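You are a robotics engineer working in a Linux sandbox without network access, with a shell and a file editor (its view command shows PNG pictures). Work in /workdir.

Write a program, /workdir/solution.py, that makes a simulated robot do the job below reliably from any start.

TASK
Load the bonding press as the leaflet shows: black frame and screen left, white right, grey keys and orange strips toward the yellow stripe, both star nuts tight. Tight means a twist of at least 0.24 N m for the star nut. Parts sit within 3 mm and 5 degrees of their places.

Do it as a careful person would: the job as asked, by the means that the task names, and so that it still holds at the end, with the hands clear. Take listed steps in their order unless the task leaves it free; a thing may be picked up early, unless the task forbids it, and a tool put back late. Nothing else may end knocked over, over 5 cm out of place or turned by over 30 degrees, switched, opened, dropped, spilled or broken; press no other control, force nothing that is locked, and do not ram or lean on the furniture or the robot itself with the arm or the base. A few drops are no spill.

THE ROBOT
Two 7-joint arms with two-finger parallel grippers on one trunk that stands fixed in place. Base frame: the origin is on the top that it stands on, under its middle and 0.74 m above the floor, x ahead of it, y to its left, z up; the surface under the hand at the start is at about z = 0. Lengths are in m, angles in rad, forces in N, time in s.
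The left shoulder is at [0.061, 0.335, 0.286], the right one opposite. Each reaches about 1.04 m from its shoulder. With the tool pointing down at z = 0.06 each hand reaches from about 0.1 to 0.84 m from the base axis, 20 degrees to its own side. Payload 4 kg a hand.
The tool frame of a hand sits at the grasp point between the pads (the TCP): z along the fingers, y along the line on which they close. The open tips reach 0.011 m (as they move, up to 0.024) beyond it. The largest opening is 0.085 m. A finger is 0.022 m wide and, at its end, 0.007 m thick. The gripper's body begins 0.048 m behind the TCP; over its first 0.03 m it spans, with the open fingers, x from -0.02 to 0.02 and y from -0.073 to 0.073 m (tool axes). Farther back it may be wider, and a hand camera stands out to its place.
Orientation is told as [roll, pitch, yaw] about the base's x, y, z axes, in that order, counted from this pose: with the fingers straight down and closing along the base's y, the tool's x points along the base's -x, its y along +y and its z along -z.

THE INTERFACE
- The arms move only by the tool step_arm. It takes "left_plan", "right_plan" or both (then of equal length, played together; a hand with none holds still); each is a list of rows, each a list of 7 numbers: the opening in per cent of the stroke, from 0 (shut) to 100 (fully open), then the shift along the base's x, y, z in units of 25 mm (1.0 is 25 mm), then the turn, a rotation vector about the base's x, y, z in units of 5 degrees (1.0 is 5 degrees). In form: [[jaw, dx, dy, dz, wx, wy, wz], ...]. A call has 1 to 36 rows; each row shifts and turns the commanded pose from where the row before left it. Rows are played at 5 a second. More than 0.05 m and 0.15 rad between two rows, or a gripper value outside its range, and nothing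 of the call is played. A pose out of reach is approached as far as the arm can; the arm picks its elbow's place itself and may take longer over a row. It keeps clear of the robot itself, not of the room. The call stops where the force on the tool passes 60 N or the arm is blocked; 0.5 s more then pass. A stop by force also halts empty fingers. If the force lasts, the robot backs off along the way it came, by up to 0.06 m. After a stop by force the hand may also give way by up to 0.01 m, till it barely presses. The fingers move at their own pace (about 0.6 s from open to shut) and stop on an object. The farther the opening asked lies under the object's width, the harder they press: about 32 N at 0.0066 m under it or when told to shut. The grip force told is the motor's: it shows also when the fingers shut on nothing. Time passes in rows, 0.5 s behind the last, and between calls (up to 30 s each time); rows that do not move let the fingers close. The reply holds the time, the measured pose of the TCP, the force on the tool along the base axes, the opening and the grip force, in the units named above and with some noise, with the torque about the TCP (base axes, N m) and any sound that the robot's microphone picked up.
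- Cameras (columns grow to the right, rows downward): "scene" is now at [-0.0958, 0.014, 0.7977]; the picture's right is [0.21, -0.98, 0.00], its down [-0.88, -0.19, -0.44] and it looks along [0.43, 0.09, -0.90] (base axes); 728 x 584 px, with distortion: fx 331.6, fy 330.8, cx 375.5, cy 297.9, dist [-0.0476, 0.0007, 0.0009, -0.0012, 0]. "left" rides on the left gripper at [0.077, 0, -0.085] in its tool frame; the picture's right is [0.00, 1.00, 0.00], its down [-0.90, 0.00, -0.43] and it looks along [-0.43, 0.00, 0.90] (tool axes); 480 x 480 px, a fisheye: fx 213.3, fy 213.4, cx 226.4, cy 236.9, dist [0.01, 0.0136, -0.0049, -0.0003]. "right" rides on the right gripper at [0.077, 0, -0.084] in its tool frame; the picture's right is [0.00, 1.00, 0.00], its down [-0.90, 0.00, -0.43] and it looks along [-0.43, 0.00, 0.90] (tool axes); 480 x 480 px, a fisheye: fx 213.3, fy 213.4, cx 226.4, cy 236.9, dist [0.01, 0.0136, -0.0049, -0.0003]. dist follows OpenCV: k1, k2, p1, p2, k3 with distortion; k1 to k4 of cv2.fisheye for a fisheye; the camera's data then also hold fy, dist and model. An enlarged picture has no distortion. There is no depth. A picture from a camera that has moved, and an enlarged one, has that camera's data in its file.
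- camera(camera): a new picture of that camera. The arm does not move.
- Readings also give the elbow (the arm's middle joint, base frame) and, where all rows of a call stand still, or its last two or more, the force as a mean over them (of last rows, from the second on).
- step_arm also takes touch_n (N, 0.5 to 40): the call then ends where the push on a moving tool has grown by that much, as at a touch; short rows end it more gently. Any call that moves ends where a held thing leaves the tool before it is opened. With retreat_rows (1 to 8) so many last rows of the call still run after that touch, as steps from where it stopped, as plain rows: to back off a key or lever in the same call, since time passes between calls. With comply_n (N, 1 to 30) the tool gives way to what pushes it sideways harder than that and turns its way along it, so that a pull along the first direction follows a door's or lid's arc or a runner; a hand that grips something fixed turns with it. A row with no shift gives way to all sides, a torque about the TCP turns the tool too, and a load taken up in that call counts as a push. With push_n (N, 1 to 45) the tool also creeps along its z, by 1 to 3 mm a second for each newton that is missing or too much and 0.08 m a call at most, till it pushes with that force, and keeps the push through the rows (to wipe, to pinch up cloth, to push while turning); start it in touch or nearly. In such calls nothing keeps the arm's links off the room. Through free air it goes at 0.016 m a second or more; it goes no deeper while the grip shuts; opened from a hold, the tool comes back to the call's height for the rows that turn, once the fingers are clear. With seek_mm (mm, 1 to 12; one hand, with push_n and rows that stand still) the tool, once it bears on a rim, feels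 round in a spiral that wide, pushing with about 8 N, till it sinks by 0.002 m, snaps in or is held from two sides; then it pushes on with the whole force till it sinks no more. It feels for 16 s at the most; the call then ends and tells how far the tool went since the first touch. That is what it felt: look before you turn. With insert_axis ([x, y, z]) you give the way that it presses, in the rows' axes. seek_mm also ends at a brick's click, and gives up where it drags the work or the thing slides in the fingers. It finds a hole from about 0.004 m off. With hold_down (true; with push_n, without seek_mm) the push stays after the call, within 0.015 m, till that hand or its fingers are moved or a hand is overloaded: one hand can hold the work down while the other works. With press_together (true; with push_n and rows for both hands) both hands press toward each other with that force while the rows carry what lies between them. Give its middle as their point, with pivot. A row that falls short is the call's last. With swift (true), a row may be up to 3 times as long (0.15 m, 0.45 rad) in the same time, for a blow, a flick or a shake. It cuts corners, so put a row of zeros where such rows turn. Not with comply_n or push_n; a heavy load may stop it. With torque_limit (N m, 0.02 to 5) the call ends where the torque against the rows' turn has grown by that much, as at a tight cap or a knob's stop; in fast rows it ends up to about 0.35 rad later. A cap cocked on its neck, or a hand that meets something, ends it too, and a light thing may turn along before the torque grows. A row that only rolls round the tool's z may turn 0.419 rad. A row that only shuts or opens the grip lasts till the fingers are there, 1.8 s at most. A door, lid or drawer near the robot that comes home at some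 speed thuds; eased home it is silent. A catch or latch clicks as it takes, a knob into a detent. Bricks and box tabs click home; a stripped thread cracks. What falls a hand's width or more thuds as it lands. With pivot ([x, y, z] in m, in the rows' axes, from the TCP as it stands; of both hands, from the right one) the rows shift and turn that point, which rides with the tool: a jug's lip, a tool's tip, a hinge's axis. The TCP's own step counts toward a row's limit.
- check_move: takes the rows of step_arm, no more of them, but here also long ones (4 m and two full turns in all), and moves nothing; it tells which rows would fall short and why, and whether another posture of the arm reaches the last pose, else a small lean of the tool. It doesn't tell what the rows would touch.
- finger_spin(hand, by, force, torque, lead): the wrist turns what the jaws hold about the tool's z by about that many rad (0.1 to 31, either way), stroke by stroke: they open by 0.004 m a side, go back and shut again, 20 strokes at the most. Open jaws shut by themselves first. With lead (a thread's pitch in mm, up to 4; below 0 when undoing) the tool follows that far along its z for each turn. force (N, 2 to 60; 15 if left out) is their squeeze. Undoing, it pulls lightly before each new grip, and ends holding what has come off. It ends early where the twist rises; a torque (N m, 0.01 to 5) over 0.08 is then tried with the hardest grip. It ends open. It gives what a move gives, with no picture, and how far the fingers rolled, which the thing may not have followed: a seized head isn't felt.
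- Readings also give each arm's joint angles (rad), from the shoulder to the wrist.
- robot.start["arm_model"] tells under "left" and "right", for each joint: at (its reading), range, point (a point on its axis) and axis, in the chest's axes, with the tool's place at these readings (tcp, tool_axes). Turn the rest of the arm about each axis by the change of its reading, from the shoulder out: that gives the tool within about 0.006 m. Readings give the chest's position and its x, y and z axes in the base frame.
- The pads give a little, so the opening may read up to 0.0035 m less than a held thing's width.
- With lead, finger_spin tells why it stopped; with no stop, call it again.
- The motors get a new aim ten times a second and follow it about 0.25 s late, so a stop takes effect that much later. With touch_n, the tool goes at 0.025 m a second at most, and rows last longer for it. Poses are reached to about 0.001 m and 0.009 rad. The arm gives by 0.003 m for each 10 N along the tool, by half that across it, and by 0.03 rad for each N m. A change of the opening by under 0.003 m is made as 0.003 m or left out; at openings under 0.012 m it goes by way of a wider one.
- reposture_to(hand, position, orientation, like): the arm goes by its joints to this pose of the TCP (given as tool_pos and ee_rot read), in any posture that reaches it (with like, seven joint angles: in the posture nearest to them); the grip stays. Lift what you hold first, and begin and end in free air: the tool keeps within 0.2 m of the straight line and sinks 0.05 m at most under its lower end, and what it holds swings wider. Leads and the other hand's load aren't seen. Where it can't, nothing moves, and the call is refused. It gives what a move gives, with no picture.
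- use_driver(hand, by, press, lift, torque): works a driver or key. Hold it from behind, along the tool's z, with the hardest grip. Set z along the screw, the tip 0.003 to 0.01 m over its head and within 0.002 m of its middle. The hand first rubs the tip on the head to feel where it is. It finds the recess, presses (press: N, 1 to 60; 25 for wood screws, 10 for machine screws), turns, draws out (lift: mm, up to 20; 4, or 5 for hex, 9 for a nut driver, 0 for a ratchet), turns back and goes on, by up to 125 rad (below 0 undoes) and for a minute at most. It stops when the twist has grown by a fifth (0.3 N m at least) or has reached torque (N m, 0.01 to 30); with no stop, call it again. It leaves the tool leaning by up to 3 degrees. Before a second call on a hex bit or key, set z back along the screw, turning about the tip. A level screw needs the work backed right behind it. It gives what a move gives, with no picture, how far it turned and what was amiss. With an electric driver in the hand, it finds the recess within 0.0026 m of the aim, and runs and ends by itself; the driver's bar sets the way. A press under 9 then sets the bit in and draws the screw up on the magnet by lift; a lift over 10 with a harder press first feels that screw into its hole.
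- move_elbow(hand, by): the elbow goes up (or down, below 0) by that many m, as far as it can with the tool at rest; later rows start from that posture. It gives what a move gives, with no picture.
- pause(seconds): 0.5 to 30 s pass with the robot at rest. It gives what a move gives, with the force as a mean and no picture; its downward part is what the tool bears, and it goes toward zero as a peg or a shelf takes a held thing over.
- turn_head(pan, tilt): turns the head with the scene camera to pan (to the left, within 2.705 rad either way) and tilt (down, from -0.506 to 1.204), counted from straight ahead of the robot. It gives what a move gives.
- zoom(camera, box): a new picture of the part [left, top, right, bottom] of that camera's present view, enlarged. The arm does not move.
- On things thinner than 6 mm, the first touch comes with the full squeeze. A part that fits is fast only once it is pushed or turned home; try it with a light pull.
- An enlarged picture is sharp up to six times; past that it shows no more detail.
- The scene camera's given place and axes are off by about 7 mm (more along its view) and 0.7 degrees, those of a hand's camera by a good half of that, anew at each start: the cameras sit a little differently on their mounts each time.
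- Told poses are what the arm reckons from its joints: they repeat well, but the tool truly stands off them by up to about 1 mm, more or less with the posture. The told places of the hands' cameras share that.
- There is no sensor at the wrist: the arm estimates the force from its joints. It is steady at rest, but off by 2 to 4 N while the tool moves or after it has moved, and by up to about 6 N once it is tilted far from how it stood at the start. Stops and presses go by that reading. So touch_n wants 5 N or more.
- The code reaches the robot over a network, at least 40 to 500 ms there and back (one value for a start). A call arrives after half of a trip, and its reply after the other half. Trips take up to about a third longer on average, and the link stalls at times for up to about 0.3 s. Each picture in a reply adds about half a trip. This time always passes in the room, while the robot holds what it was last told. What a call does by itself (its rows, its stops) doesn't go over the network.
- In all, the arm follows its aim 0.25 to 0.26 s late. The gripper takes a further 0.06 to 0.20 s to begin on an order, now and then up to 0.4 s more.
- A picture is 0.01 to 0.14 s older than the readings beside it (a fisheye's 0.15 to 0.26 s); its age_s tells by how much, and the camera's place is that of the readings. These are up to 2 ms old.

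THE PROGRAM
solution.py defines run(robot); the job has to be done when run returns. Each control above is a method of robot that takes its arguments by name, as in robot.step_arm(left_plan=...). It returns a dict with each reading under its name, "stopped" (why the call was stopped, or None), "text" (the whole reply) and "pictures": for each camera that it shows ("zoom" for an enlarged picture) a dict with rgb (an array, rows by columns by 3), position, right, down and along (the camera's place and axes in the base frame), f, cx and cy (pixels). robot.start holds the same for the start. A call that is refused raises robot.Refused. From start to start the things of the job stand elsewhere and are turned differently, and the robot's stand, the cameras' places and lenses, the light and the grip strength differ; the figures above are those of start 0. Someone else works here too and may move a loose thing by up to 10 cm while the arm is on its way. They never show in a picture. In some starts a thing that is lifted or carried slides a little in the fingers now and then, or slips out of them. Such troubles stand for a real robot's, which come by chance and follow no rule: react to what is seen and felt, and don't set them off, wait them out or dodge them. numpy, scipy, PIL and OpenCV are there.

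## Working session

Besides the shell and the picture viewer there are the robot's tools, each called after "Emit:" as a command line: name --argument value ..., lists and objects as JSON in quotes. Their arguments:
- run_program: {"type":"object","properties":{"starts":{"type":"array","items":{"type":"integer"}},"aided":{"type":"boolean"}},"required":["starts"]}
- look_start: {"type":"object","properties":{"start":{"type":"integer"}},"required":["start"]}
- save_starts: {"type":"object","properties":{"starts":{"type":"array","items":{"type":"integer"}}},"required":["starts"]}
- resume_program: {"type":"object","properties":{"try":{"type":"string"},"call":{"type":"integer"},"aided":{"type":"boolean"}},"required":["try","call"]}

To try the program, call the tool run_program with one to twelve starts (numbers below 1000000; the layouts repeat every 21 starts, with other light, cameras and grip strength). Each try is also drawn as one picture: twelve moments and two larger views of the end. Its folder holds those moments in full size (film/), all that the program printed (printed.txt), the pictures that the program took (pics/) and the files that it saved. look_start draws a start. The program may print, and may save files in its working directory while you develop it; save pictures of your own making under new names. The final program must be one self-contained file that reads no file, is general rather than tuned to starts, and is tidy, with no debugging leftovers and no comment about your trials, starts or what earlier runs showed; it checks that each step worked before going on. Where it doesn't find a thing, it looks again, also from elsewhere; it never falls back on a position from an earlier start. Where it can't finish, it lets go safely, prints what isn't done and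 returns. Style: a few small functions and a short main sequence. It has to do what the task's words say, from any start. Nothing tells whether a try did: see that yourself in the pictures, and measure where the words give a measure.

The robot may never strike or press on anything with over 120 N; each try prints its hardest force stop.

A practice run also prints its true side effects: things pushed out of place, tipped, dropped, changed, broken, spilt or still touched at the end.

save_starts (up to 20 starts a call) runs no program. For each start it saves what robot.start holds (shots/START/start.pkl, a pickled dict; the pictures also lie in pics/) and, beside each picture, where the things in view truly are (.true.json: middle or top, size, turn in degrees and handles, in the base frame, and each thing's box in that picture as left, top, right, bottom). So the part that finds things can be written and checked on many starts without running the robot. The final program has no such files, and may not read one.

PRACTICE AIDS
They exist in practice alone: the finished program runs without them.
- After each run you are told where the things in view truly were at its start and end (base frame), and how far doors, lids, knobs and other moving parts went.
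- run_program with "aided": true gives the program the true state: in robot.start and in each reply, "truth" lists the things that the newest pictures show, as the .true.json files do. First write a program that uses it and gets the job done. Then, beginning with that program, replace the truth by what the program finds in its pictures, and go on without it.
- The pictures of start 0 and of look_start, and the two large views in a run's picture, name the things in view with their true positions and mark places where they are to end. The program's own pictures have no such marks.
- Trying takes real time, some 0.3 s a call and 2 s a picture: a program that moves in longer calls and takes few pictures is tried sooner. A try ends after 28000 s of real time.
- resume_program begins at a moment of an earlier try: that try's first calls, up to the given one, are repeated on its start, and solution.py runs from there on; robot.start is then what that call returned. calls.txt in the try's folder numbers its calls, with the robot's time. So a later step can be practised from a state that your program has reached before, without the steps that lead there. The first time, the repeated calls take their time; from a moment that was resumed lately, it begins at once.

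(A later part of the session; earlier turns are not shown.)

```bash
cd /workdir && cat src/e_job.py
```

```text
# ---------------------------------------------------------------- the bench

BENCH = (20, 520, -780, 780)            # where parts may lie
TOP = (pose(), (-200, 900, -900, 900, -50, -3))
CARTONS = (252, 460, -700, 700, 0, 106) # room left for what stands behind the press
LEAFLET = (0, 200, -240, 240, 0, 300)
STUDS = [(-8, 8, y - 8, y + 8, 0, 87) for y in (POST, -POST)]
REST = (-66, 66, -46, 46, 0, 8)         # the piece of a ribbed rest that lies under a part


class GiveUp(Exception):
    pass


@dataclass(eq=False)
class Part:
    kind: Kind
    T: np.ndarray
    match: float = 1            # how well it matched when it was found
    side: int = None            # once it sits in the press: 1 left, -1 right, 0 across
    offset: np.ndarray = None   # and its pose in the press's frame


@dataclass
class Plan:
    cost: float
    arm: Arm = None
    grip: np.ndarray = None     # the tool's pose in the part's frame
    place: np.ndarray = None    # where the part goes, in the press's frame
    manner: str = "carry"       # or "drag" under the fingertips, or "right" where it lies


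class Bench:
    """The two arms and what they have seen."""

    def __init__(self, robot):
        self.robot, self.arms = robot, [Arm(robot, "left"), Arm(robot, "right")]
        self.press, self.parts, self.vacant, self.rests = pose(260), [], [], []
        self.head = pose()      # takes the head camera from its told pose to its true one
        self.fixed = [(pose(x, y, 0, yaw), (-47, 47, -19, 19, 0, top)) for yaw in (0, 45, 90, 135)
                      for x, y, top in [(0, 0, 800), *((*arm.shoulder[:2], 340) for arm in self.arms)]]

    def loose(self, kind):
        return [part for part in self.parts if part.kind.name == kind.name and part.side is None]

    def seated(self, *kinds):
        return [part for part in self.parts if part.kind in kinds and part.side is not None]

    def solids(self, but=None):
        return [box for part in self.parts if part is not but for box in solid(part.kind, part.T)]

    def obstacles(self, but):
        return [*self.solids(but), *solid(PRESS, self.press), *self.rests, (self.press, CARTONS)]

    def leaflet(self):
        return [(self.press @ pose(185, pitch=27), LEAFLET)]

    def park(self, arm):
        rest = pose(320, self.press[1, 3] + arm.sign * 490, 250, 180) @ DOWN
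        return arm.at(rest) or arm.travel(rest, 180)

    def use(self, arm):
        """Parks the other arm, or both."""
        for other in self.arms:
            if other is not arm and not (self.park(other) or self.park(other)):
                raise GiveUp(f"the {other.name} arm can't get out of the way")


# ---------------------------------------------------------------- finding things

def level(T, z=None):
    x, y, height, yaw, _, _ = unpose(T)
    return pose(x, y, height if z is None else z, yaw)


def first_good(fitter, T, shifts):
    """Fits from the expected pose and, while that doesn't match well, from the shifted ones."""
    best = fitter(T)
    for shift in shifts:
        if best[1] > .72:
            break
        other = fitter(T @ pose(*shift))
        best = other if other[1] > best[1] + .08 else best
    return best


def settle(view, kind, T, rise=1.5, thorough=True):
    """Fits a thing that lies near T, most likely level."""
    def fitter(T):
        flat = fit([view], kind, level(T), (10, 10, rise, 8, .15, .15))
        tilted = fit([view], kind, T, (10, 10, 5, 8, 6, 6)) if flat[1] < .85 else flat
        return tilted if tilted[1] > 1.15 * flat[1] else flat

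    turn = np.degrees(8 / kind.hull[:, 0].max())
    shifts = [(x, y, 0, yaw) for x, y, yaw in itertools.product((0, 7, -7), (0, 7, -7), (0, turn, -turn))]
    shifts += [(0, 0, z, 0, pitch, roll) for z, pitch, roll in itertools.product((0, -8, 8), (0, 9, -9), (0, 12, -12))]
    return first_good(fitter, T, shifts[1:] if thorough else [])


def detect(bench, arm, wide, kind, area=BENCH, heights=None, want=1):
    """Things of a kind, not known so far, in the picture of a hand's camera, or of the head's if
    arm is None. Each one that is spotted is confirmed in an enlargement."""
    def new(T):
        ray = (T - wide.T)[:3, 3]
        alike = [part.T for part in bench.parts + found if part.kind.name == kind.name]
        return (all(norm(np.cross(ray, (other - wide.T)[:3, 3])) > 25 * norm(ray) for other in alike)
                and (kind.store or not bench.rests or gap(solid(kind, T), bench.rests) > -4))

    def confirm(T):
        points, ray = surround(kind, T, 12), (T - wide.T)[:3, 3]
        close = arm.view(zoom=points) if arm else View(enlarge(bench.robot, "scene", wide, points), wide.T)
        close.solids = []
        starts = [T] + [pose(*ray * (z - T[2, 3]) / ray[2]) @ T for z in heights if abs(z - T[2, 3]) > 6]
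        T, match = max((settle(close, kind, start, rise, start is T) for start in starts), key=lambda f: f[1])
        rivals = [fit([close], part.kind, part.T)[1] - .15 for part in bench.parts
                  if part.kind.noun == kind.noun and apart(part.T, T) < 30]
        return [Part(kind, T, match)] if match > max([.62, *rivals]) and new(T) else []

    found, heights, rise = [], heights or [kind.store], 3 if arm else 10
    guesses = [fit([wide], kind, T, (30, 30, rise, 15, .3, .3)) for z in heights for T in spot(wide, kind, area, z, 5)]
    for T, match in sorted((guess for guess in guesses if new(guess[0])), key=lambda guess: -guess[1])[:want + 3]:
        if match > .3 and len(found) < want and new(T):
            found += confirm(T)
    return found


def overview(bench, arm):
    if arm:
        return arm.view()
    picture = bench.robot.camera(camera="scene")["pictures"]["scene"]
    return View(picture, bench.head @ told_camera(picture))


def find_press(bench):
    for pan in (0, .4, -.4):
        bench.robot.turn_head(pan=pan, tilt=1.1)
        for press in detect(bench, None, overview(bench, None), PRESS, (150, 420, -400, 400)):
            return press.T
    raise GiveUp("the press wasn't found")


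def press_sights(bench, arm):
    """Pictures of the press from three sides, each with the tool's pose and where the press's edges show."""
    bench.use(arm)
    sights, middle = [], bench.press[:2, 3]
    bearing = np.degrees(np.arctan2(*(middle - arm.shoulder[:2])[::-1]))
    for swivel in (90, 180, 270, 135, 225):
        if len(sights) < 3 and arm.travel(pose(*middle, 190, bearing + swivel) @ pose(x=15) @ DOWN):
            view, near = arm.view(), np.repeat(middle, 2) + [-40, 40, -40, 40]
            guesses = [T for z in (-12, -6, 0, 6, 12) for T in spot(view, PRESS, near, z, 1)]
            T, _ = max((fit([view], PRESS, T, (10, 10, 8, 3, .02, .02)) for T in guesses), key=lambda f: f[1])
            T, match = fit([view], PRESS, T, (3, 3, 3, 1, .5, .5), 2)
            if match > .72:
                sights.append((arm, view, arm.T, view.project(apply(T, PRESS.edges[::4, :3]))))
    if len(sights) < 2:
        raise GiveUp(f"the {arm.name} camera doesn't show the press")
    return sights


def calibrate(bench):
    """Finds the press's pose and the cameras' true seats on the hands."""
    def unpack(x):
        mounts = {arm: arm.mount @ pose(*shift) for arm, shift in zip(bench.arms, x[3:].reshape(2, 6))}
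        return bench.press @ pose(x[0], x[1], 0, x[2]), mounts

    def misses(x):
        press, mounts = unpack(x)
        for arm, view, tool, _ in sights:
            view.T = tool @ mounts[arm]
        points = apply(press, PRESS.edges[::4, :3])
        return np.concatenate([(view.project(points) - uv).ravel() for _, view, _, uv in sights]
                              + [x[3:] / np.tile([4, 4, 4, .4, .4, .4], 2)])

    sights = [sight for arm in bench.arms for sight in press_sights(bench, arm)]
    bench.press, mounts = unpack(least_squares(misses, np.zeros(15)).x)
    for arm in bench.arms:
        arm.mount = mounts[arm]


def lookouts(bench):
    """Brings one camera after the other to where it sees the bench. Yields its arm, or None for the head."""
    for x, aside, swivel in ((300, 250, 180), (320, 490, 180), (330, 0, 180), (250, 520, 100), (380, 300, 260)):
        for arm in bench.arms:
            bench.use(arm)
            y = bench.press[1, 3] + arm.sign * aside
            bearing = np.degrees(np.arctan2(y - arm.shoulder[1], x - arm.shoulder[0]))
            if arm.travel(pose(x, y, 230, bearing + swivel) @ DOWN):
                yield arm
        if aside == 250:
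            bench.use(None)
            yield None


def survey(bench, needed):
    """Looks around until as many things of each kind are known as the list holds."""
    for arm in lookouts(bench):
        wide = overview(bench, arm)
        for kind in dict.fromkeys(needed):
            missing = needed.count(kind) - len(bench.loose(kind))
            if missing:
                bench.parts += detect(bench, arm, wide, kind, want=missing)
                bench.rests = [(level(part.T, 0), REST) for part in bench.parts if part.kind.store]
        if len(bench.parts) == len(needed):
            return


def search(bench, kind, arm=None):
    """Looks again for a part that has left its place: around the given hand first, then from elsewhere."""
    def places():
        if arm and arm.travel(raised(arm.aim, 210 - arm.aim[2, 3])):
            yield arm, np.repeat(arm.T[:2, 3], 2) + [-170, 170, -170, 170]
        for other in lookouts(bench):
            yield other, BENCH
    for eye, area in places():
        wide = overview(bench, eye)
        found = [part for form in ([NUT, UPTURNED_NUT] if kind is NUT else [kind])
                 for part in detect(bench, eye, wide, form, area, (0, 14, 30, 45, 65))]
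        if found:
            bench.parts.append(max(found, key=lambda part: part.match))
            return bench.parts[-1]
    for part in bench.loose(kind):
        return part
    raise GiveUp(f"the {kind.name} wasn't found")


# ---------------------------------------------------------------- choosing a grip

DETOUR = 20                             # what it costs to set a part down on the way


def leaning(kind, tilt, height):
    """The tool's pose in a part's frame with the fingertips' lower corner at that height."""
    corner = 11 * np.sin(np.radians(tilt))
    return pose(-corner, 0, height + abs(corner), 0, tilt) @ pose(z=tip_reach(kind.width)) @ DOWN


def grips(kind, T, upright):
    """The tool's poses in the frame of a part that lies at T, with their costs, the plainest first."""
    height, found = max(kind.tips, -.3 - max(T[2, 3], 0)), []
    for yaw, tilt, shift in itertools.product(range(0, 360, min(kind.turn, 180)), range(-55, 56, 5), (0, -1, 1)):
        if not (upright and tilt or shift and not kind.slide):
            found.append((abs(tilt) * (.8 if kind.store else .4) + 6 * abs(shift),
                          pose(yaw=yaw) @ pose(shift * kind.slide) @ leaning(kind, tilt, height)))
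    return sorted(found, key=lambda grip: grip[0])


def stance_cost(bench, arm, T, opening, solids):
    """What speaks against working at this tool pose; infinite where the arm can't."""
    room = min(arm.posture(T)[1], arm.posture(raised(T, TRAVEL - T[2, 3]))[1])
    across = arm.sign * (bench.press[1, 3] - T[1, 3])
    if room < 0 or across > 290:
        return np.inf
    hand = hand_solid(T, opening)
    forearm = norm(arm.shoulder[:2] + np.outer(np.linspace(0, 1, 20), arm.wrist(T)[:2]), axis=1).min()
    body = min(gap(hand, bench.fixed), forearm - 90)
    if body < 10:
        return np.inf
    things, leaflet = gap(hand, [*solids, TOP]), gap(hand, bench.leaflet())
    return (12 * (1 - room) + max(across, 0) / 40 + max(40 - body, 0) / 2
            + 3 * max(1.5 - things, 0) + 20 * (things < 0) + max(-leaflet, 0) / 2)


def choose(bench, part, start, end, failed=(), limit=np.inf):
    """The best arm and grip with which to take the part from start to end, if they cost less than the limit."""
    kind, solids, best = part.kind, bench.obstacles(but=part), Plan(limit)
    for (cost, grip), arm in itertools.product(grips(kind, start, kind is NUT and end[2, 3] > PLATE), bench.arms):
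        if cost >= best.cost:
            break
        cost += stance_cost(bench, arm, start @ grip, kind.width + 10, solids)
        cost += sum(4 + 8 * np.allclose(plan.grip[:3, 1], grip[:3, 1]) for plan in failed if plan.arm is arm)
        for T in [end @ pose(yaw=turn) for turn in range(0, 360, kind.turn) if cost < best.cost]:
            swing = abs(arm.posture(T @ grip)[0][6] - arm.posture(start @ grip)[0][6])
            total = cost + swing + stance_cost(bench, arm, T @ grip, kind.width + 6, solids)
            if total < best.cost:
                best = Plan(total, arm, grip, inv(bench.press) @ T)
    return best


def choose_drag(bench, part, T, limit=np.inf, aside=(0, 0)):
    """The best arm and touch with which to slide the part to T, if they cost less than the limit."""
    solids, best = bench.obstacles(but=part), Plan(limit)
    top = max(z1 for x0, x1, y0, y1, _, z1 in part.kind.boxes if x0 < 0 < x1 and y0 < 0 < y1)
    for tilt, yaw, arm in itertools.product((0, 20, -20), range(0, 360, 30), bench.arms):
        touch = pose(*aside, top + 11 * np.sin(np.radians(abs(tilt))), yaw, tilt) @ pose(z=tip_reach(0)) @ DOWN
        cost = abs(tilt) * .4
        for end in (part.T, T):
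            cost += stance_cost(bench, arm, end @ touch, 0, solids) / 2 if cost < best.cost else 0
        if cost < best.cost:
            best = Plan(cost, arm, touch, inv(bench.press) @ T, "drag")
    return best


def choose_levelling(bench, part, sense):
    """A slide of a leaning part onto (1) or off (-1) the thing that it leans on."""
    way = sense * np.r_[-part.T[:2, 2], 0] / norm(part.T[:2, 2])
    return choose_drag(bench, part, pose(*35 * way) @ part.T, aside=10 * way @ part.T[:3, :2])


def quarter_turns(T):
    """The two strokes that right a nut lying on its head at T, by way of its rim. Gives for each
    the width that is gripped, first the hub's and then the star's, and the tool's poses before and after."""
    star = [T @ pose(z=z, pitch=pitch) for z, pitch in ((6.1, 180), (17, 90), (13.5, 0))]
    for width, tips, before, after in zip((17.5, 38), ((-8, 0, 20.2), (-4.2, 0, 12.8)), star, star[1:]):
        take = T @ pose(*tips, 0, 45) @ pose(z=tip_reach(width)) @ DOWN
        yield width, take, after @ inv(before) @ take


def choose_righting(bench, part, T, limit):
    """The best arm and direction with which to right an upturned nut at T, if they cost less than the limit."""
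    solids, best = bench.obstacles(but=part), Plan(limit)
    for yaw, arm in itertools.product(range(30, 360, 60), bench.arms if T[2, 3] < 5 else ()):
        spot = level(T, 0) @ pose(yaw=yaw)
        (_, take, _), (_, _, give) = quarter_turns(spot)
        stances = [take, spot @ pose(z=35) @ DOWN, give]
        cost = sum(stance_cost(bench, arm, stance, 48, solids) for stance in stances) / 2
        if cost < best.cost and np.ptp([arm.posture(stance)[0][6] for stance in stances]) < 2.5:
< truncated lines 317-345 >
...ailed, limit)
            if leg.arm:
                best, least = leg, DETOUR + leg.cost + onward.cost
    if not best.arm:
        raise GiveUp(f"no arm reaches the {kind.name}")
    return best


# ---------------------------------------------------------------- taking and setting down

def look_at(bench, arm, part):
    """Measures a part where it should be. Gives the picture, or None if the part isn't there."""
    kind = part.kind
    walls = [box for mould in bench.seated(MOULD) for box in solid(MOULD, mould.T)[1:]]
    view = arm.view([(bench.press, box) for box in STUDS]) if kind is BAR else arm.view(walls, surround(kind, part.T, 20))
    T, match = settle(view, kind, part.T)
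    if match < .5:
        return None
    part.T = T
    return view


def approach(bench, part, plan):
    """Brings the fingertips just over the part. Gives "there", "missed", or "moved" or "gone"
    if the part wasn't where expected."""
    arm, kind, expected = plan.arm, part.kind, part.T
    bench.use(arm)
    arm.opening = min(kind.width + 24, STROKE)
    if not arm.travel(raised(part.T @ plan.grip, 75)):
        return "missed"
    for clear in (kind.hull[:, 2].max() - kind.tips + 8, 0):
        if part.T[2, 3] < 4:
            part.T = level(part.T, 0)
        if not look_at(bench, arm, part):
            return "gone"
        if np.abs(unpose(inv(expected) @ part.T)).max() > 10:
            return "moved"
        if clear:
            arm.opening = kind.width + 10
            if not arm.line(raised(part.T @ plan.grip, clear), 4, touch_n=12):
                return "missed"
    return "there"


def lower(arm, goal):
    """Lowers the empty hand. Tells whether it got to the goal."""
    arm.line(raised(goal, arm.aim[2, 3] - goal[2, 3] - 2))
    for push in (9, 14):
        if arm.T[2, 3] - goal[2, 3] > .7:
            arm.line(goal, 1.5, touch_n=push)
    return arm.T[2, 3] - goal[2, 3] < 2.5


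def grasp(arm, kind, goal):
    """Tells whether the part was got between the fingers."""
    if not lower(arm, goal):
        return False
    arm.jaws(kind.width - kind.pinch)
    if arm.holds(kind):
        return True
    arm.jaws(kind.width + 10)
    return False


def drag(bench, part, plan):
    """Slides a part along under the shut fingers. Tells whether it went, level, all the way."""
    arm = plan.arm
    arm.jaws(0)
    done = lower(arm, part.T @ plan.grip)
    if done:
        arm.line(arm.aim, push_n=12)
        arm.line(pose(*(bench.press @ plan.place - part.T)[:2, 3]) @ arm.aim, 1.5, push_n=12)
        part.T = arm.T @ inv(plan.grip)
    arm.line(raised(arm.aim, 30), 5)
    return done and lean(part.T) < 8


def right(part, plan):
    """Turns an upturned nut over where it lies. Tells whether both strokes were made."""
    arm, spot = plan.arm, level(part.T, 0) @ pose(yaw=unpose(plan.grip @ DOWN)[3])
    for width, take, give in quarter_turns(spot):
        arm.line(raised(take, 25))
        lower(arm, take)
        arm.jaws(width - 8)
        held = arm.squeeze > 4 and abs(arm.width - width) < 6
        held = held and arm.line(raised(take, 20), 5) and arm.line(raised(give, 20))
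        if held:
            arm.line(raised(give, -1), 1, touch_n=9)
        arm.jaws(48)
        arm.line(raised(arm.aim, 25), 5)
        if not held:
            return False
    part.kind, part.T = NUT, spot @ pose(yaw=30)
    return True


def in_hand(arm, kind, held):
    """Measures how the part lies in the fingers. Gives its pose in the tool's frame, and the pictures."""
    T = arm.T @ held
    outline = surround(kind, T, 20)
    if kind is BAR:
        outline = apply(T @ pose(np.sign(held[0, 0]) * 110), corners((-40, 40, -30, 30, 0, 12)))
    views = [arm.view(zoom=outline), arm.view()]
    shifts = [(x, 0, z, 0, pitch) for x, z, pitch in itertools.product((0, 6, -6), (0, -4), (0, 6, -6, 14, -14))][1:]
    leeway = (8, .7, 1.5, 4 if kind is NUT else .7, 4, .7)
    T, match = first_good(lambda T: fit(views if kind is BAR else views[:1], kind, T, leeway), T, shifts)
    return inv(arm.T) @ T if match > .45 else held, views


def sight(bench, arm, views):
    """The press as this arm sees it from where it is now."""
    for view in views:
        view.solids = bench.solids() + hand_solid(arm.T, arm.width)
    model = PRESS_WITH_MOULDS if len(bench.seated(MOULD)) == 2 else PRESS
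    T, match = fit(views, model, bench.press, (1.5, 1.5, .5, .4, .05, .05), 2.5)
    return T if match > .25 else bench.press


def spiral(arm, centre, radius):
    """Feels round the centre, inward from the radius."""
    turns = [pose(radius * t * np.cos(20 * t), radius * t * np.sin(20 * t)) for t in np.linspace(1, .15, 32)]
    arm.play([centre, *(shift @ centre for shift in turns), centre])


def bear_down(arm, goal):
    """Lowers the tool until it bears, and feels round under a light push if that comes too soon.
    Tells whether it got down to the goal."""
    arm.line(raised(goal, -2), 1, touch_n=9)
    if arm.T[2, 3] - goal[2, 3] > 1.5:
        spiral(arm, raised(goal, arm.T[2, 3] - goal[2, 3] - 3), 2.5)
        arm.line(raised(goal, -2), 1, touch_n=9)
    return arm.T[2, 3] - goal[2, 3] < 2.5


def ferry(bench, arm, part, goal):
    """Carries the held part to the goal no higher than it takes to clear things, and round
    a post if that keeps it lower. Tells whether it got there."""
    def clear(T):
        load = solid(part.kind, T @ held) + hand_solid(T, arm.width)
        return gap(load, solids) > 12 and stance_cost(bench, arm, T, arm.width, solids) < np.inf

    def course(vias):
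        stops = [raised(arm.aim, goal[2, 3] - arm.aim[2, 3]), *vias, goal]
        poses = stops[:1] + [T for a, b in zip(stops, stops[1:]) for T in arm.way(a, b)]
        needs = np.array([next((dz for dz in lifts if clear(raised(T, dz))), lifts[-1]) for T in poses])
        rows = np.arange(len(poses))
        ramp = (needs - 22 * np.maximum(abs(rows - rows[:, None]) - 1, 0)).max(axis=1)
        return max(*needs, 0) + len(poses) / 10, [raised(T, dz) for T, dz in zip(poses, ramp)]

    held, solids = inv(arm.T) @ part.T, bench.obstacles(but=part) + bench.leaflet()
    lifts = np.linspace(40, 100, 11) - (goal @ held)[2, 3]
    start, end = (apply(inv(bench.press), T[:3, 3]) for T in (part.T, goal @ held))
    detours = [[pose(*bench.press[:3, :3] @ [x - end[0], y * np.sign(start[1]) - end[1], 0]) @ goal for y in (175, 70)]
               for x in (95, -95)]
    _, poses = min(map(course, [[], *detours]), key=lambda option: option[0])
    if not (arm.line(poses[0]) and arm.play(poses[1:])):
        return False
    return arm.line(goal) if arm.poised(poses[-1]) else arm.travel(goal, goal[2, 3] + lifts[-1])


def set_in(bench, arm, part, place):
    """Carries the held part over a place in the press's frame and lowers it until it bears.
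    Tells whether it went down as far as it should."""
    kind, held = part.kind, inv(arm.T) @ part.T
    early = kind.early if place[2, 3] > PLATE else max(0, -kind.tips)
    down = ferry(bench, arm, part, raised(bench.press @ place @ inv(held), kind.entry + 22))
    for nudge in ((0, 0), (0, 0), (1, 0), (-1, 0), (0, 1), (0, -1)) if down else ():
        for clear in (5, 2):
            if not arm.holds(kind):
                return False
            held, views = in_hand(arm, kind, held)
            part.T = arm.T @ held
            goal = sight(bench, arm, views) @ place @ pose(*nudge) @ inv(held)
            arm.line(raised(goal, kind.entry + clear), 5)
        down = arm.holds(kind) and bear_down(arm, raised(goal, early))
        if down:
            break
        arm.line(raised(goal, kind.entry + 8), 5)
    part.T = arm.T @ held
    return down and arm.holds(kind)


def back_off(arm, kind):
    arm.line(raised(arm.aim, 25), 5)
    arm.opening = min(kind.width + 24, STROKE)
    arm.line(raised(arm.aim, 35))


def carry(bench, part, plan):
    """Sets a held part down as planned, or else back where it was. Tells whether it went as planned."""
    arm, origin = plan.arm, inv(bench.press) @ part.T
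    done = set_in(bench, arm, part, plan.place)
    if not done and arm.holds(part.kind) and not set_in(bench, arm, part, origin) and arm.holds(part.kind):
        arm.line(raised(arm.aim, -part.T[2, 3]), 2, touch_n=9)
    return done


# ---------------------------------------------------------------- the steps

PITCH, TWIST = 1.25, .45                # of the studs' thread in mm; in N m, to which the nuts are tightened
SIDES = {1: "left", -1: "right", 0: "across"}
FRAMES, SCREENS = (BLACK_FRAME, WHITE_FRAME), (BLACK_SCREEN, WHITE_SCREEN)
STEPS = [(MOULD, 1), (MOULD, -1), (BLACK_FRAME, 1), (WHITE_FRAME, -1), (BLACK_SCREEN, 1), (WHITE_SCREEN, -1),
         (PAD, 1), (PAD, -1), (BLOCK, 1), (BLOCK, -1), (BAR, 0), (NUT, 1), (NUT, -1)]


def seat_of(bench, kind, side):
    """A part's place in the press's frame. A screen follows its frame."""
    if kind in SCREENS:
        return next(level(frame.offset, kind.seat) for frame in bench.seated(*FRAMES) if frame.side == side)
    return pose(0, side * (POST if kind is NUT else NEST), kind.seat, 90 * (kind is BAR))


def resists(arm, nut):
    """Turns the nut on with the hardest grip. Tells whether the fingers slid over it instead."""
    def look():
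        view = arm.view(zoom=surround(NUT, nut.T, 15))
        fits = [fit([view], NUT, nut.T @ pose(yaw=yaw), (3, 3, 3, 10, .2, .2)) for yaw in range(0, 60, 12)]
        nut.T, match = max(fits, key=lambda f: f[1])
        return unpose(nut.T)[3] if match > .4 else np.nan

    arm.opening = NUT.width + 14
    arm.line(arm.aim @ pose(yaw=-arm.sign * np.degrees(arm.joints[6]) * .9))
    before = look()
    for _ in range(3):
        arm.jaws(0)
        gripped = arm.holds(NUT)
        turned = arm.play([arm.aim @ pose(yaw=yaw) for yaw in range(2, 31, 2)])
        arm.jaws(NUT.width + 14)
        before, moved = look(), before
        if gripped and turned and abs(wrap(before - moved, 60)) < 5:
            return True
    return False


def tighten(arm, nut):
    """Runs the nut down its stud. Tells whether it is tight."""
    nut.T = level(nut.T, NUT.seat)
    for call in range(6):
        arm.take(arm.robot.finger_spin(hand=arm.name, by=31, force=15, torque=TWIST, lead=PITCH))
        if (arm.reply["stopped"] or call > 2) and resists(arm, nut):
            return True
    return False


def inspect(bench, arm, part, place):
    """Looks at a part under the hand. Gives "seated", "astray" or "gone"."""
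    view = look_at(bench, arm, part)
    if not view:
        return "gone"
    turn = unpose(inv(bench.press @ place) @ part.T)[3]
    alike = part.T @ pose(yaw=wrap(turn, part.kind.turn) - turn)
    part.offset = inv(sight(bench, arm, [view, arm.view()])) @ alike
    off = unpose(inv(place) @ part.offset)
    true = part.kind is NUT or abs(off[3]) < 3 and norm(off[4:]) < 2
    return "seated" if true and norm(off[:2]) < 2 and abs(off[2]) < 2.5 else "astray"


def near(bench, part, place):
    """Whether the part lies about where it belongs, however it is turned."""
    seat = bench.press @ place
    return apart(part.T, seat) < 4 and abs(part.T[2, 3] - seat[2, 3]) < 4 + part.kind.early and lean(part.T) < 4


def finish(bench, part, plan, place):
    """Inspects a part. A screen is rubbed into its frame with the shut fingertips."""
    arm, kind = plan.arm, part.kind
    outcome = inspect(bench, arm, part, place)
    if kind in SCREENS and outcome != "gone" and near(bench, part, place):
        touch = raised(part.T @ plan.grip @ pose(z=tip_reach(kind.width) - tip_reach(0)), 4 - kind.tips)
        arm.jaws(0)
        arm.line(raised(touch, 6))
        arm.line(raised(touch, -2.5), 1, touch_n=12)
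        spiral(arm, arm.aim, 4)
        back_off(arm, kind)
        outcome = inspect(bench, arm, part, place)
    return outcome


def move(bench, part, plan, place):
    """One leg of a part's way. Gives "seated" once it is in its place, or what came of it instead."""
    arm, kind = plan.arm, part.kind
    outcome = approach(bench, part, plan)
    if outcome != "there":
        return outcome
    if plan.manner != "carry":
        done = drag(bench, part, plan) if plan.manner == "drag" else right(part, plan)
        return "moved" if done else "missed"
    there = near(bench, part, place)
    if there and kind is not NUT and finish(bench, part, plan, place) == "seated":
        return "seated"
    if not grasp(arm, kind, part.T @ plan.grip):
        return "missed"
    on_stud = there and kind is NUT or carry(bench, part, plan) and kind is NUT and apart(plan.place, place) < 1
    held = arm.holds(kind)
    tight = on_stud and tighten(arm, part)
    arm.jaws(kind.width + 8)
    back_off(arm, kind)
    outcome = finish(bench, part, plan, place) if held else "gone"
    return "missed" if outcome == "seated" and kind is NUT and not tight else outcome


def install(bench, kind, side):
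    """Brings one part to its place on the left (1) or right (-1) side of the press."""
    place = seat_of(bench, kind, side)
    part = max(bench.loose(kind) or [search(bench, kind)], key=lambda part: side * part.T[1, 3])
    failed = []
    for _ in range(16):
        plan, before = route(bench, part, place, failed), part.T
        outcome = move(bench, part, plan, place)
        if outcome == "seated":
            part.side, part.T = side, bench.press @ place
            return
        if outcome == "gone":
            bench.parts.remove(part)
            part = search(bench, kind, plan.arm)
        if outcome == "missed" or outcome == "gone" and apart(part.T, before) < 12:
            failed.append(plan)
    raise GiveUp(f"the {kind.name} can't be brought to its place")


def prepare(bench):
    for arm in bench.arms:
        arm.line(pose(min(arm.T[0, 3], 400), arm.T[1, 3], 340) @ DOWN)
        arm.reposture(pose(320, arm.sign * 420, 300, 180) @ DOWN)
    seen = find_press(bench)
    bench.press = level(seen, 0)
    calibrate(bench)
    bench.head = bench.press @ inv(seen)
    survey(bench, [kind for kind, _ in STEPS])
    bench.vacant = ([level(part.T, 0) for part in bench.parts if part.kind in (MOULD, BLOCK)]
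                    + [bench.press @ pose(135, y, 0, 90) for y in (-90, 0, 90)])


def withdraw(bench):
    """Sets down whatever is still held and takes both hands away."""
    for arm in bench.arms:
        if arm.squeeze > 4 and arm.width > 10:
            arm.line(raised(arm.aim, 20 - arm.aim[2, 3]), 2, touch_n=9)
            arm.jaws(arm.width + 10)
    for arm in bench.arms:
        bench.park(arm)


def run(robot):
    bench, todo = Bench(robot), list(STEPS)
    try:
        prepare(bench)
        while todo:
            install(bench, *todo[0])
            todo.pop(0)
        print("The press is loaded and both nuts are tight.")
    except (GiveUp, robot.Refused) as reason:
        print(f"Stopped: {reason}. Not done:", ", ".join(f"{kind.name} ({SIDES[side]})" for kind, side in todo))
    withdraw(bench)
```

```bash
cd /workdir && sed -n 185,232p src/e_job.py; cat dev.py x_drop.py x_resume.py x_cfg.py t13.py t15.py lg.py q.sh q2.sh ed.py
```

```text
            y = bench.press[1, 3] + arm.sign * aside
            bearing = np.degrees(np.arctan2(y - arm.shoulder[1], x - arm.shoulder[0]))
            if arm.travel(pose(x, y, 230, bearing + swivel) @ DOWN):
                yield arm
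        if aside == 250:
            bench.use(None)
            yield None


def survey(bench, needed):
    """Looks around until as many things of each kind are known as the list holds."""
    for arm in lookouts(bench):
        wide = overview(bench, arm)
        for kind in dict.fromkeys(needed):
            missing = needed.count(kind) - len(bench.loose(kind))
            if missing:
                bench.parts += detect(bench, arm, wide, kind, want=missing)
                bench.rests = [(level(part.T, 0), REST) for part in bench.parts if part.kind.store]
        if len(bench.parts) == len(needed):
            return


def search(bench, kind, arm=None):
    """Looks again for a part that has left its place: around the given hand first, then from elsewhere."""
    def places():
        if arm and arm.travel(raised(arm.aim, 210 - arm.aim[2, 3])):
            yield arm, np.repeat(arm.T[:2, 3], 2) + [-170, 170, -170, 170]
        for other in lookouts(bench):
            yield other, BENCH
    for eye, area in places():
        wide = overview(bench, eye)
        found = [part for form in ([NUT, UPTURNED_NUT] if kind is NUT else [kind])
                 for part in detect(bench, eye, wide, form, area, (0, 14, 30, 45, 65))]
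        if found:
            bench.parts.append(max(found, key=lambda part: part.match))
            return bench.parts[-1]
    for part in bench.loose(kind):
        return part
    raise GiveUp(f"the {kind.name} wasn't found")


# ---------------------------------------------------------------- choosing a grip

DETOUR = 20                             # what it costs to set a part down on the way


def leaning(kind, tilt, height):
    """The tool's pose in a part's frame with the fingertips' lower corner at that height."""
# ---- development logging (not part of the final program)
import pickle as _pk, time as _tm, traceback as _tb, sys as _sys
np.set_printoptions(precision=2, suppress=True, linewidth=200)
_L = {"pics": [], "fits": []}
_now = [0.0, 0]
class _Proxy:
    def __init__(s, r): s._r = r; s.start = r.start; s.Refused = r.Refused
    def __getattr__(s, n):
        f = getattr(s._r, n)
        def call(**kw):
            try: r = f(**kw)
            except s._r.Refused as e:
                print("   REFUSED", n, e); raise
            _now[1] += 1
            _now[0] = r.get("time_s", _now[0])
            if n == "finger_spin":
                h = kw["hand"]; print("   SPIN", _now, r.get("fingers rolled"), r.get("strokes"), r[h + "_tool_pos"], r[h + "_joint angles"], r[h + "_torque"], r["stopped"])
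            elif r.get("stopped") and "as much as was asked" not in r["stopped"]: print("   STOP", _now, n, r["stopped"][:230])
            elif r.get("stopped"):
                h = "left" if "left_plan" in kw else "right"; print("      touch", _now, kw.get("touch_n"), r["stopped"][:18], "of", len(kw[h + "_plan"]), "z", r[h + "_tool_pos"][2], r[h + "_wrist_force"], _sys._getframe(3).f_code.co_name)
            _last[0] = r
            if r.get("truth") and n in ("camera", "zoom"): _truth[0] = r["truth"]
            for k in r:
                if "sound" in k or "heard" in k: print("   SOUND", _now, n, k, r[k])
                
            return r
        return call
_truth = [[]]
def _true(kind, T):
    w = kind.name.split()
    c = [t for t in _truth[0] if all(x in t["name"] for x in w) and "rest" not in t["name"] and "leaflet" not in t["name"]]
    if not c: return "truth ?"
    t = min(c, key=lambda t: norm(np.array(t["centre"]) * 1000 - T[:3, 3]))
    return f"truth {np.rint(np.array(t['centre']) * 1000).astype(int)} {t['yaw']} t{t['tilt']}"
_KEYS = set(); _last = [None]
_fit0 = fit
def fit(views, kind, start, leeway=FLAT, reach=5):
    T, q = _fit0(views, kind, start, leeway, reach)
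    for v in views:
        if not hasattr(v, "idx"):
            v.idx = len(_L["pics"])
            _L["pics"].append(dict(lens={**v.lens, "rgb": cv2.imencode(".jpg", v.lens["rgb"], [1, 96, cv2.IMWRITE_JPEG_SAMPLING_FACTOR, cv2.IMWRITE_JPEG_SAMPLING_FACTOR_444])[1]}, T=v.T, solids=v.solids, call=_now[1]))
    f = _sys._getframe(1); who = []
    while f and len(who) < 4: who.append(f.f_code.co_name); f = f.f_back
    _L["fits"].append(dict(v=[v.idx for v in views], kind="upturned nut" if kind is UPTURNED_NUT else kind.name, start=start, leeway=leeway, reach=reach, T=T, q=q, who=who, call=_now[1]))
    return T, q
def _show(x):
    if isinstance(x, np.ndarray) and x.shape == (4, 4): return str(unpose(x))
    if isinstance(x, Plan): return f"<{x.arm.name} cost {x.cost:.0f} grip {unpose(x.grip @ DOWN)} to {unpose(x.place)[:4]}{'' if x.manner == 'carry' else ' ' + x.manner.upper()}>"
    if isinstance(x, Part): return f"<{'UP' * (x.kind is UPTURNED_NUT)}{x.kind.name} {unpose(x.T)}>"
    if isinstance(x, (Kind, Arm)): return x.name
    if isinstance(x, (list, tuple)): return "[" + ", ".join(map(_show, x)) + "]"
    if isinstance(x, View): return "view"
    return str(x)
def _trace(name, args=(), q=False):
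    f = globals().get(name)
    if f is None: return
    def g(*a, **k):
        n = len(_L["fits"])
        r = f(*a, **k)
        qs = " q=%.2f/%d #%d" % (max(x["q"] for x in _L["fits"][n:]), len(_L["fits"]) - n, _L["fits"][-1]["v"][0]) if q and len(_L["fits"]) > n else ""
        if name == "inspect": qs += " " + _true(a[2].kind, a[2].T) + ("" if a[2].offset is None else " lies " + _show(inv(a[3]) @ a[2].offset))
        if name == "look_at": qs += " " + _true(a[2].kind, a[2].T)
        if name == "resists": qs += " " + _true(NUT, a[1].T) + " " + str([round(float(unpose(f["T"])[3] % 60), 1) for f in _L["fits"][n:] if f["q"] > .55])
        if name == "bear_down": qs += " short %.1f" % (a[0].T[2, 3] - a[1][2, 3])
        if not (name == "detect" and not r): print(f" [{_now[1]}] {name}", *[_show(a[i]) for i in args], "->", _show(r) + qs)
        return r
    globals()[name] = g
for _n, _a, _q in [("detect", (1, 3), 1), ("route", (1,), 0), ("look_at", (2,), 1), ("approach", (), 0), ("grasp", (), 0), ("drag", (), 0), ("right", (), 0), ("in_hand", (), 1), ("sight", (), 1), ("set_in", (), 0), ("search", (1,), 0), ("inspect", (), 0), ("bear_down", (), 0), ("resists", (), 1)]: _trace(_n, _a, _q)
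_cal0 = calibrate
def calibrate(bench):
    ms = [a.mount for a in bench.arms]; _cal0(bench); print("calibrated", *[unpose(inv(m) @ a.mount).round(1) for m, a in zip(ms, bench.arms)], unpose(bench.press)[[0, 1, 3]], [round(float(f["q"]), 2) for f in _L["fits"] if f["reach"] == 2])
_jaws0 = Arm.jaws
def _jaws(s, o):
    tq = s.reply[s.name + "_torque"][2]; _jaws0(s, o); print(f"      jaws {o:.0f}: width {s.width:.1f} squeeze {s.squeeze:.1f} z {s.T[2,3]:.1f} F", s.reply[s.name + "_wrist_force"], "tq before", tq)
Arm.jaws = _jaws
_L["states"] = {}
_inst0 = install
def install(bench, kind, side):
    _L["states"][_now[1]] = dict(step=STEPS.index((kind, side)), press=bench.press, mounts=[a.mount for a in bench.arms], aims=[a.aim for a in bench.arms], openings=[a.opening for a in bench.arms],
        parts=[{**vars(p), "kind": p.kind.name} for p in bench.parts], start={k: bench.robot.start[k] for k in ("arm_model", "pictures")},
        extra={k: v for k, v in vars(bench).items() if k not in ("robot", "arms", "press", "parts", "fixed")})
    print("==", kind.name, side, "at call", _now)
    _inst0(bench, kind, side)
def _restore(robot, run, call):
    import glob
    st = _pk.load(open(glob.glob(f"/workdir/runs/{run}*/log.pkl")[0], "rb"))["states"][call]
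    robot.start = {**robot.start, **st["start"]}
    _now[1] = call
    bench = Bench(robot); kinds = {k.name: k for k, _ in STEPS}
    bench.press = st["press"]; bench.parts = [Part(**{**p, "kind": kinds[p["kind"]]}) for p in st["parts"]]
    vars(bench).update(st["extra"])
    for a, m, aim, o in zip(bench.arms, st["mounts"], st["aims"], st["openings"]): a.mount, a.aim, a.opening = m, aim, o
    return bench, st["step"]
_B = []
_prep0 = prepare
def prepare(bench):
    _B.append(bench); _prep0(bench)
def _after(robot): pass
_run0 = run
def run(robot):
    t = _tm.time(); _KEYS.update(robot.start)
    robot = _Proxy(robot)
    try: _run0(robot); _after(robot)
    except Exception: print("CRASH", _tb.format_exc())
    _pk.dump(_L, open("log.pkl", "wb"))
    print("END", _now, "real %.0f s" % (_tm.time() - t), "cpu %.0f" % _tm.process_time())
    print("\n" * 1500)
# ---- practice only: open the jaws in mid-carry to rehearse the recovery
import random as _rnd
_R = _rnd.Random(); _P = 0.85; _count = {}
_ferry0 = ferry
def ferry(bench, arm, part, goal):
    key = max(_L["states"]); _R.seed(hash((round(float(bench.press[0, 3]), 3), key, _count.get(key, 0), _now[1])))
    if _count.get(key, 0) >= (3 if part.kind is NUT else 1) or _R.random() > _P: return _ferry0(bench, arm, part, goal)
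    _count[key] = _count.get(key, 0) + 1
    play0, n = Arm.play, [0]
    def play(s, poses, **o):
        n[0] += 1
        if n[0] != 2: return play0(s, poses, **o)
        m = max(1, min(len(poses) - 1, 33)); k = _R.randrange(max(0, m - 6) if part.kind is NUT else 0, m); rows = []
        for i, T in enumerate(poses[:k + 3]):
            turn = Rotation.from_matrix(T[:3, :3] @ s.aim[:3, :3].T).as_rotvec(degrees=True)
            rows.append([100 * (s.opening if i < k else min(part.kind.width + 16, STROKE)) / STROKE, *(T - s.aim)[:3, 3] / 25, *turn / 5]); s.aim = T
        s.take(s.robot.step_arm(**{s.name + "_plan": np.array(rows).tolist()}))
        s.opening = min(part.kind.width + 16, STROKE)
        print("   STOP", _now, "step_arm DROPPED the held thing left the tool, row", k, "of", len(poses), unpose(s.T @ _held[0]))
        return False
    _held = [inv(arm.T) @ part.T]
    Arm.play = play
    try: return _ferry0(bench, arm, part, goal)
    finally: Arm.play = play0
_search0 = search
def search(bench, kind, arm=None):
    if arm: arm.view(); print("   LIES", kind.name, _true(kind, arm.T), [(t["name"], t["centre"], t["tilt"]) for t in _truth[0] if t["tilt"] > 2 and "leaflet" not in t["name"]])
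    return _search0(bench, kind, arm)
def _run0(robot):
    bench, step = _restore(robot, *RESUME[:2])
    for a in bench.arms:
        if len(RESUME) > 2: a.aim, a.opening = a.T, a.width
    try:
        if len(RESUME) > 2:
            kind, side = STEPS[step]
            bench.parts.remove(max(bench.loose(kind), key=lambda part: side * part.T[1, 3])); search(bench, kind, bench.arms[RESUME[2]])
        for kind, side in STEPS[step:]: install(bench, kind, side)
        print("The press is loaded")
    except GiveUp as e: print("Stopped", e)
    withdraw(bench)
RESUME = ("020_start11", 474, 0)
import sys
from lg import *
run,kind=sys.argv[1:3]
L=load(run); seen={}
for f in L['fits']:
    if f['kind']==kind and 'detect' in f['who']:
        seen.setdefault((f['v'][0],'settle' in f['who']),[]).append(f)
for (i,z),fs in seen.items():
    print(i,'zoom' if z else 'wide',L['pics'][i]['lens'].get('model'),L['pics'][i]['lens']['rgb'].size,fs[0]['call'],' '.join(f"{f['q']:.2f}{np.rint(unpose(f['T'])[:4]).astype(int)}" for f in sorted(fs,key=lambda f:-f['q'])[:4]))
import sys,glob,json,re,time,collections
from lg import *
def truth(start):
    d=[]
    for f in glob.glob(f'shots/{start%21}/**/*.true.json',recursive=True):
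        j=json.load(open(f))
        d+=[t for t in (j if isinstance(j,list) else j.get('things',j)) if isinstance(t,dict)]
    return d
R=collections.defaultdict(list)
for run in sys.argv[1:]:
    L=load(run); seen={}; tr=truth(int(run.split('start')[1]))
    for f in L['fits']:
        if 'detect' in f['who'] and ('settle' in f['who'] or 'fitter' in f['who']) and 'search' not in f['who'] and f['kind']!='press' and f['call']<200: seen.setdefault(f['v'][0],f)
    for i,f in list(seen.items())[:45]:
        k=KINDS[f['kind']]; v=getview(L,i)
        T,q=settle(v,k,f['start'],f['leeway'][2])
        c=[t for t in tr if all(w in t['name'] for w in k.name.split()) and 'rest' not in t['name']]
        t=min(c,key=lambda t:norm(np.array(t['centre'][:2])*1000-T[:2,3]))
        d=norm(np.array(t['centre'][:2])*1000-T[:2,3]); a=abs(wrap(unpose(T)[3]-t['yaw']-(90 if k is not BAR else 0),k.turn))
        ok=d<9 and (a<4 or k is NUT)
        R[k.name,ok].append((q,f"{q:.2f}({run[1:3]}.{run.split('start')[1]}#{i}"+(f" d{d:.0f} a{a:.0f})" if not ok and d<40 else ")")))
for k in sorted(R): print(k,len(R[k]),' '.join(s for _,s in sorted(R[k],reverse=not k[1])[:7]))
import pickle, sys, cv2, numpy as np
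from core import *
import core
np.set_printoptions(precision=2, suppress=True, linewidth=200)
KINDS={'upturned nut' if k is UPTURNED_NUT else k.name:k for k in vars(core).values() if isinstance(k,Kind)}
def load(run):
    import glob
    d=sorted(glob.glob(f'runs/{run}*'))[0]
    return pickle.load(open(d+'/log.pkl','rb'))
def getview(L,i):
    p=L['pics'][i]
    return View({**p['lens'],'rgb':cv2.imdecode(p['lens']['rgb'],1)},p['T'],p['solids'])
def overlay(v,items,s=2,gain=1.0):
    im=cv2.resize(np.clip(v.lens['rgb']*gain,0,255).astype(np.uint8),None,fx=s,fy=s,interpolation=cv2.INTER_CUBIC)
    for kind,T in items:
        e=find_edges(v,kind,T,.6)
        if e is None: continue
        pts,ac,off,sc,st=e
        uv=v.project(apply(T,pts))
        for (u,w),o,c,t in zip(uv,off,sc,st):
            ok=abs(o)<max(.8,.3*c) and t>kind.contrast*.7
            cv2.circle(im,(int(round((u+.5)*s-.5)),int(round((w+.5)*s-.5))),1,(0,255,0) if ok else (255,0,255),-1)
    return im
def best(L,i):
    out={}
    for f in L['fits']:
        if i in f['v'] and (f['kind'] not in out or f['q']>out[f['kind']]['q']): out[f['kind']]=f
    return out
def tile(ims,cols,name):
    h=max(i.shape[0] for i in ims); w=max(i.shape[1] for i in ims)
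    rows=(len(ims)+cols-1)//cols
    M=np.zeros((rows*h,cols*w,3),np.uint8)
    for k,im in enumerate(ims): M[k//cols*h:k//cols*h+im.shape[0],k%cols*w:k%cols*w+im.shape[1]]=im
    cv2.imwrite('view/'+name+'.png',M[...,::-1])
if __name__=='__main__':
    run,name,cols,s,ov=sys.argv[1:6]; L=load(run); ims=[]
    for i in map(int,sys.argv[6:]):
        v=getview(L,i); b=best(L,i)
        im=overlay(v,[(KINDS[k],f['T']) for k,f in b.items()] if int(ov) else [],float(s))
        cv2.putText(im,f"#{i} "+" ".join(f"{k} {f['q']:.2f}" for k,f in b.items())[:50],(5,16),0,.5,(255,255,0),1)
        ims.append(im)
    tile(ims,int(cols),name)
#!/bin/bash
# only the steps where something unusual happened
python3 sum.py $1 | python3 -c "
import sys,re
for l in sys.stdin:
    l=l.rstrip()
    if l.startswith('###'): print(l[:230]); continue
    if 'calibrated' in l: continue
    n=l.count('|'); m=re.search(r'@(\d+)',l)
    late='mould 1' in l and int(m[1])>115
    if late or re.search(r'SLIP|GONE|NOGR|NODR|MOVED|!|res-|CRASH|REFUS|STOP|ih0\.[0-4]|la0\.[0-4]',l) or n!=1 and not ('nut' in l and n==2) or ('astray' in l and 'nut' not in l) or not re.search(r't0 \([^)]*\)$',l): print(re.sub(r' +',' ',l)[:${2:-330}])
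"
#!/bin/bash
# steps that needed more than one plain recovery
python3 sum.py $1 | python3 -c "
import sys,re
tot=0
for l in sys.stdin:
    l=l.rstrip()
    if l.startswith('###'): print(l[:140],l[-45:]); continue
    if 'calibrated' in l: continue
    n=l.count('|'); d=l.count('DROP@')+l.count('SLIP@'); tot+=d
    slow=any(int(b)-int(a)>25 for a,b in re.findall(r'(?:DROP|SLIP)@(\d+) \S+ found@(\d+)',l))
    if slow or re.search(r'GONE|NOGR|NODR|NORI|MISS|!|res-|CRASH|REFUS|STOP|ih0\.[0-4]|la0\.[0-4]|/UP',l) or n>d+1+('nut' in l) or not re.search(r't0 \([^)]*\)$',l): print(re.sub(r' OK \[[^)]*\)',' OK',re.sub(r' +',' ',l))[:${2:-330}])
print('drops',tot)
"
def sub(path, old, new):
    s=open(path).read(); assert s.count(old)==1, (path, old[:80], s.count(old))
    open(path,'w').write(s.replace(old,new))
def func(path, name, new):
    import re
    s=open(path).read()
    m=re.search(r'^def '+name+r'\(.*?(?=^\S|\Z)', s[:], re.S|re.M) 
    a=s.index('\ndef '+name+'(')+1
    m=re.search(r'\n\n\n(?=\S)', s[a:]); b=a+m.start()+1 if m else len(s)
    if new.strip(): open(path,'w').write(s[:a]+new.strip('\n')+'\n'+s[b:])
    else: open(path,'w').write(s[:a]+s[b+2:])
A,B,C,D,E=('src/'+n for n in ('a_geom.py','b_parts.py','c_vision.py','d_arm.py','e_job.py'))
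```

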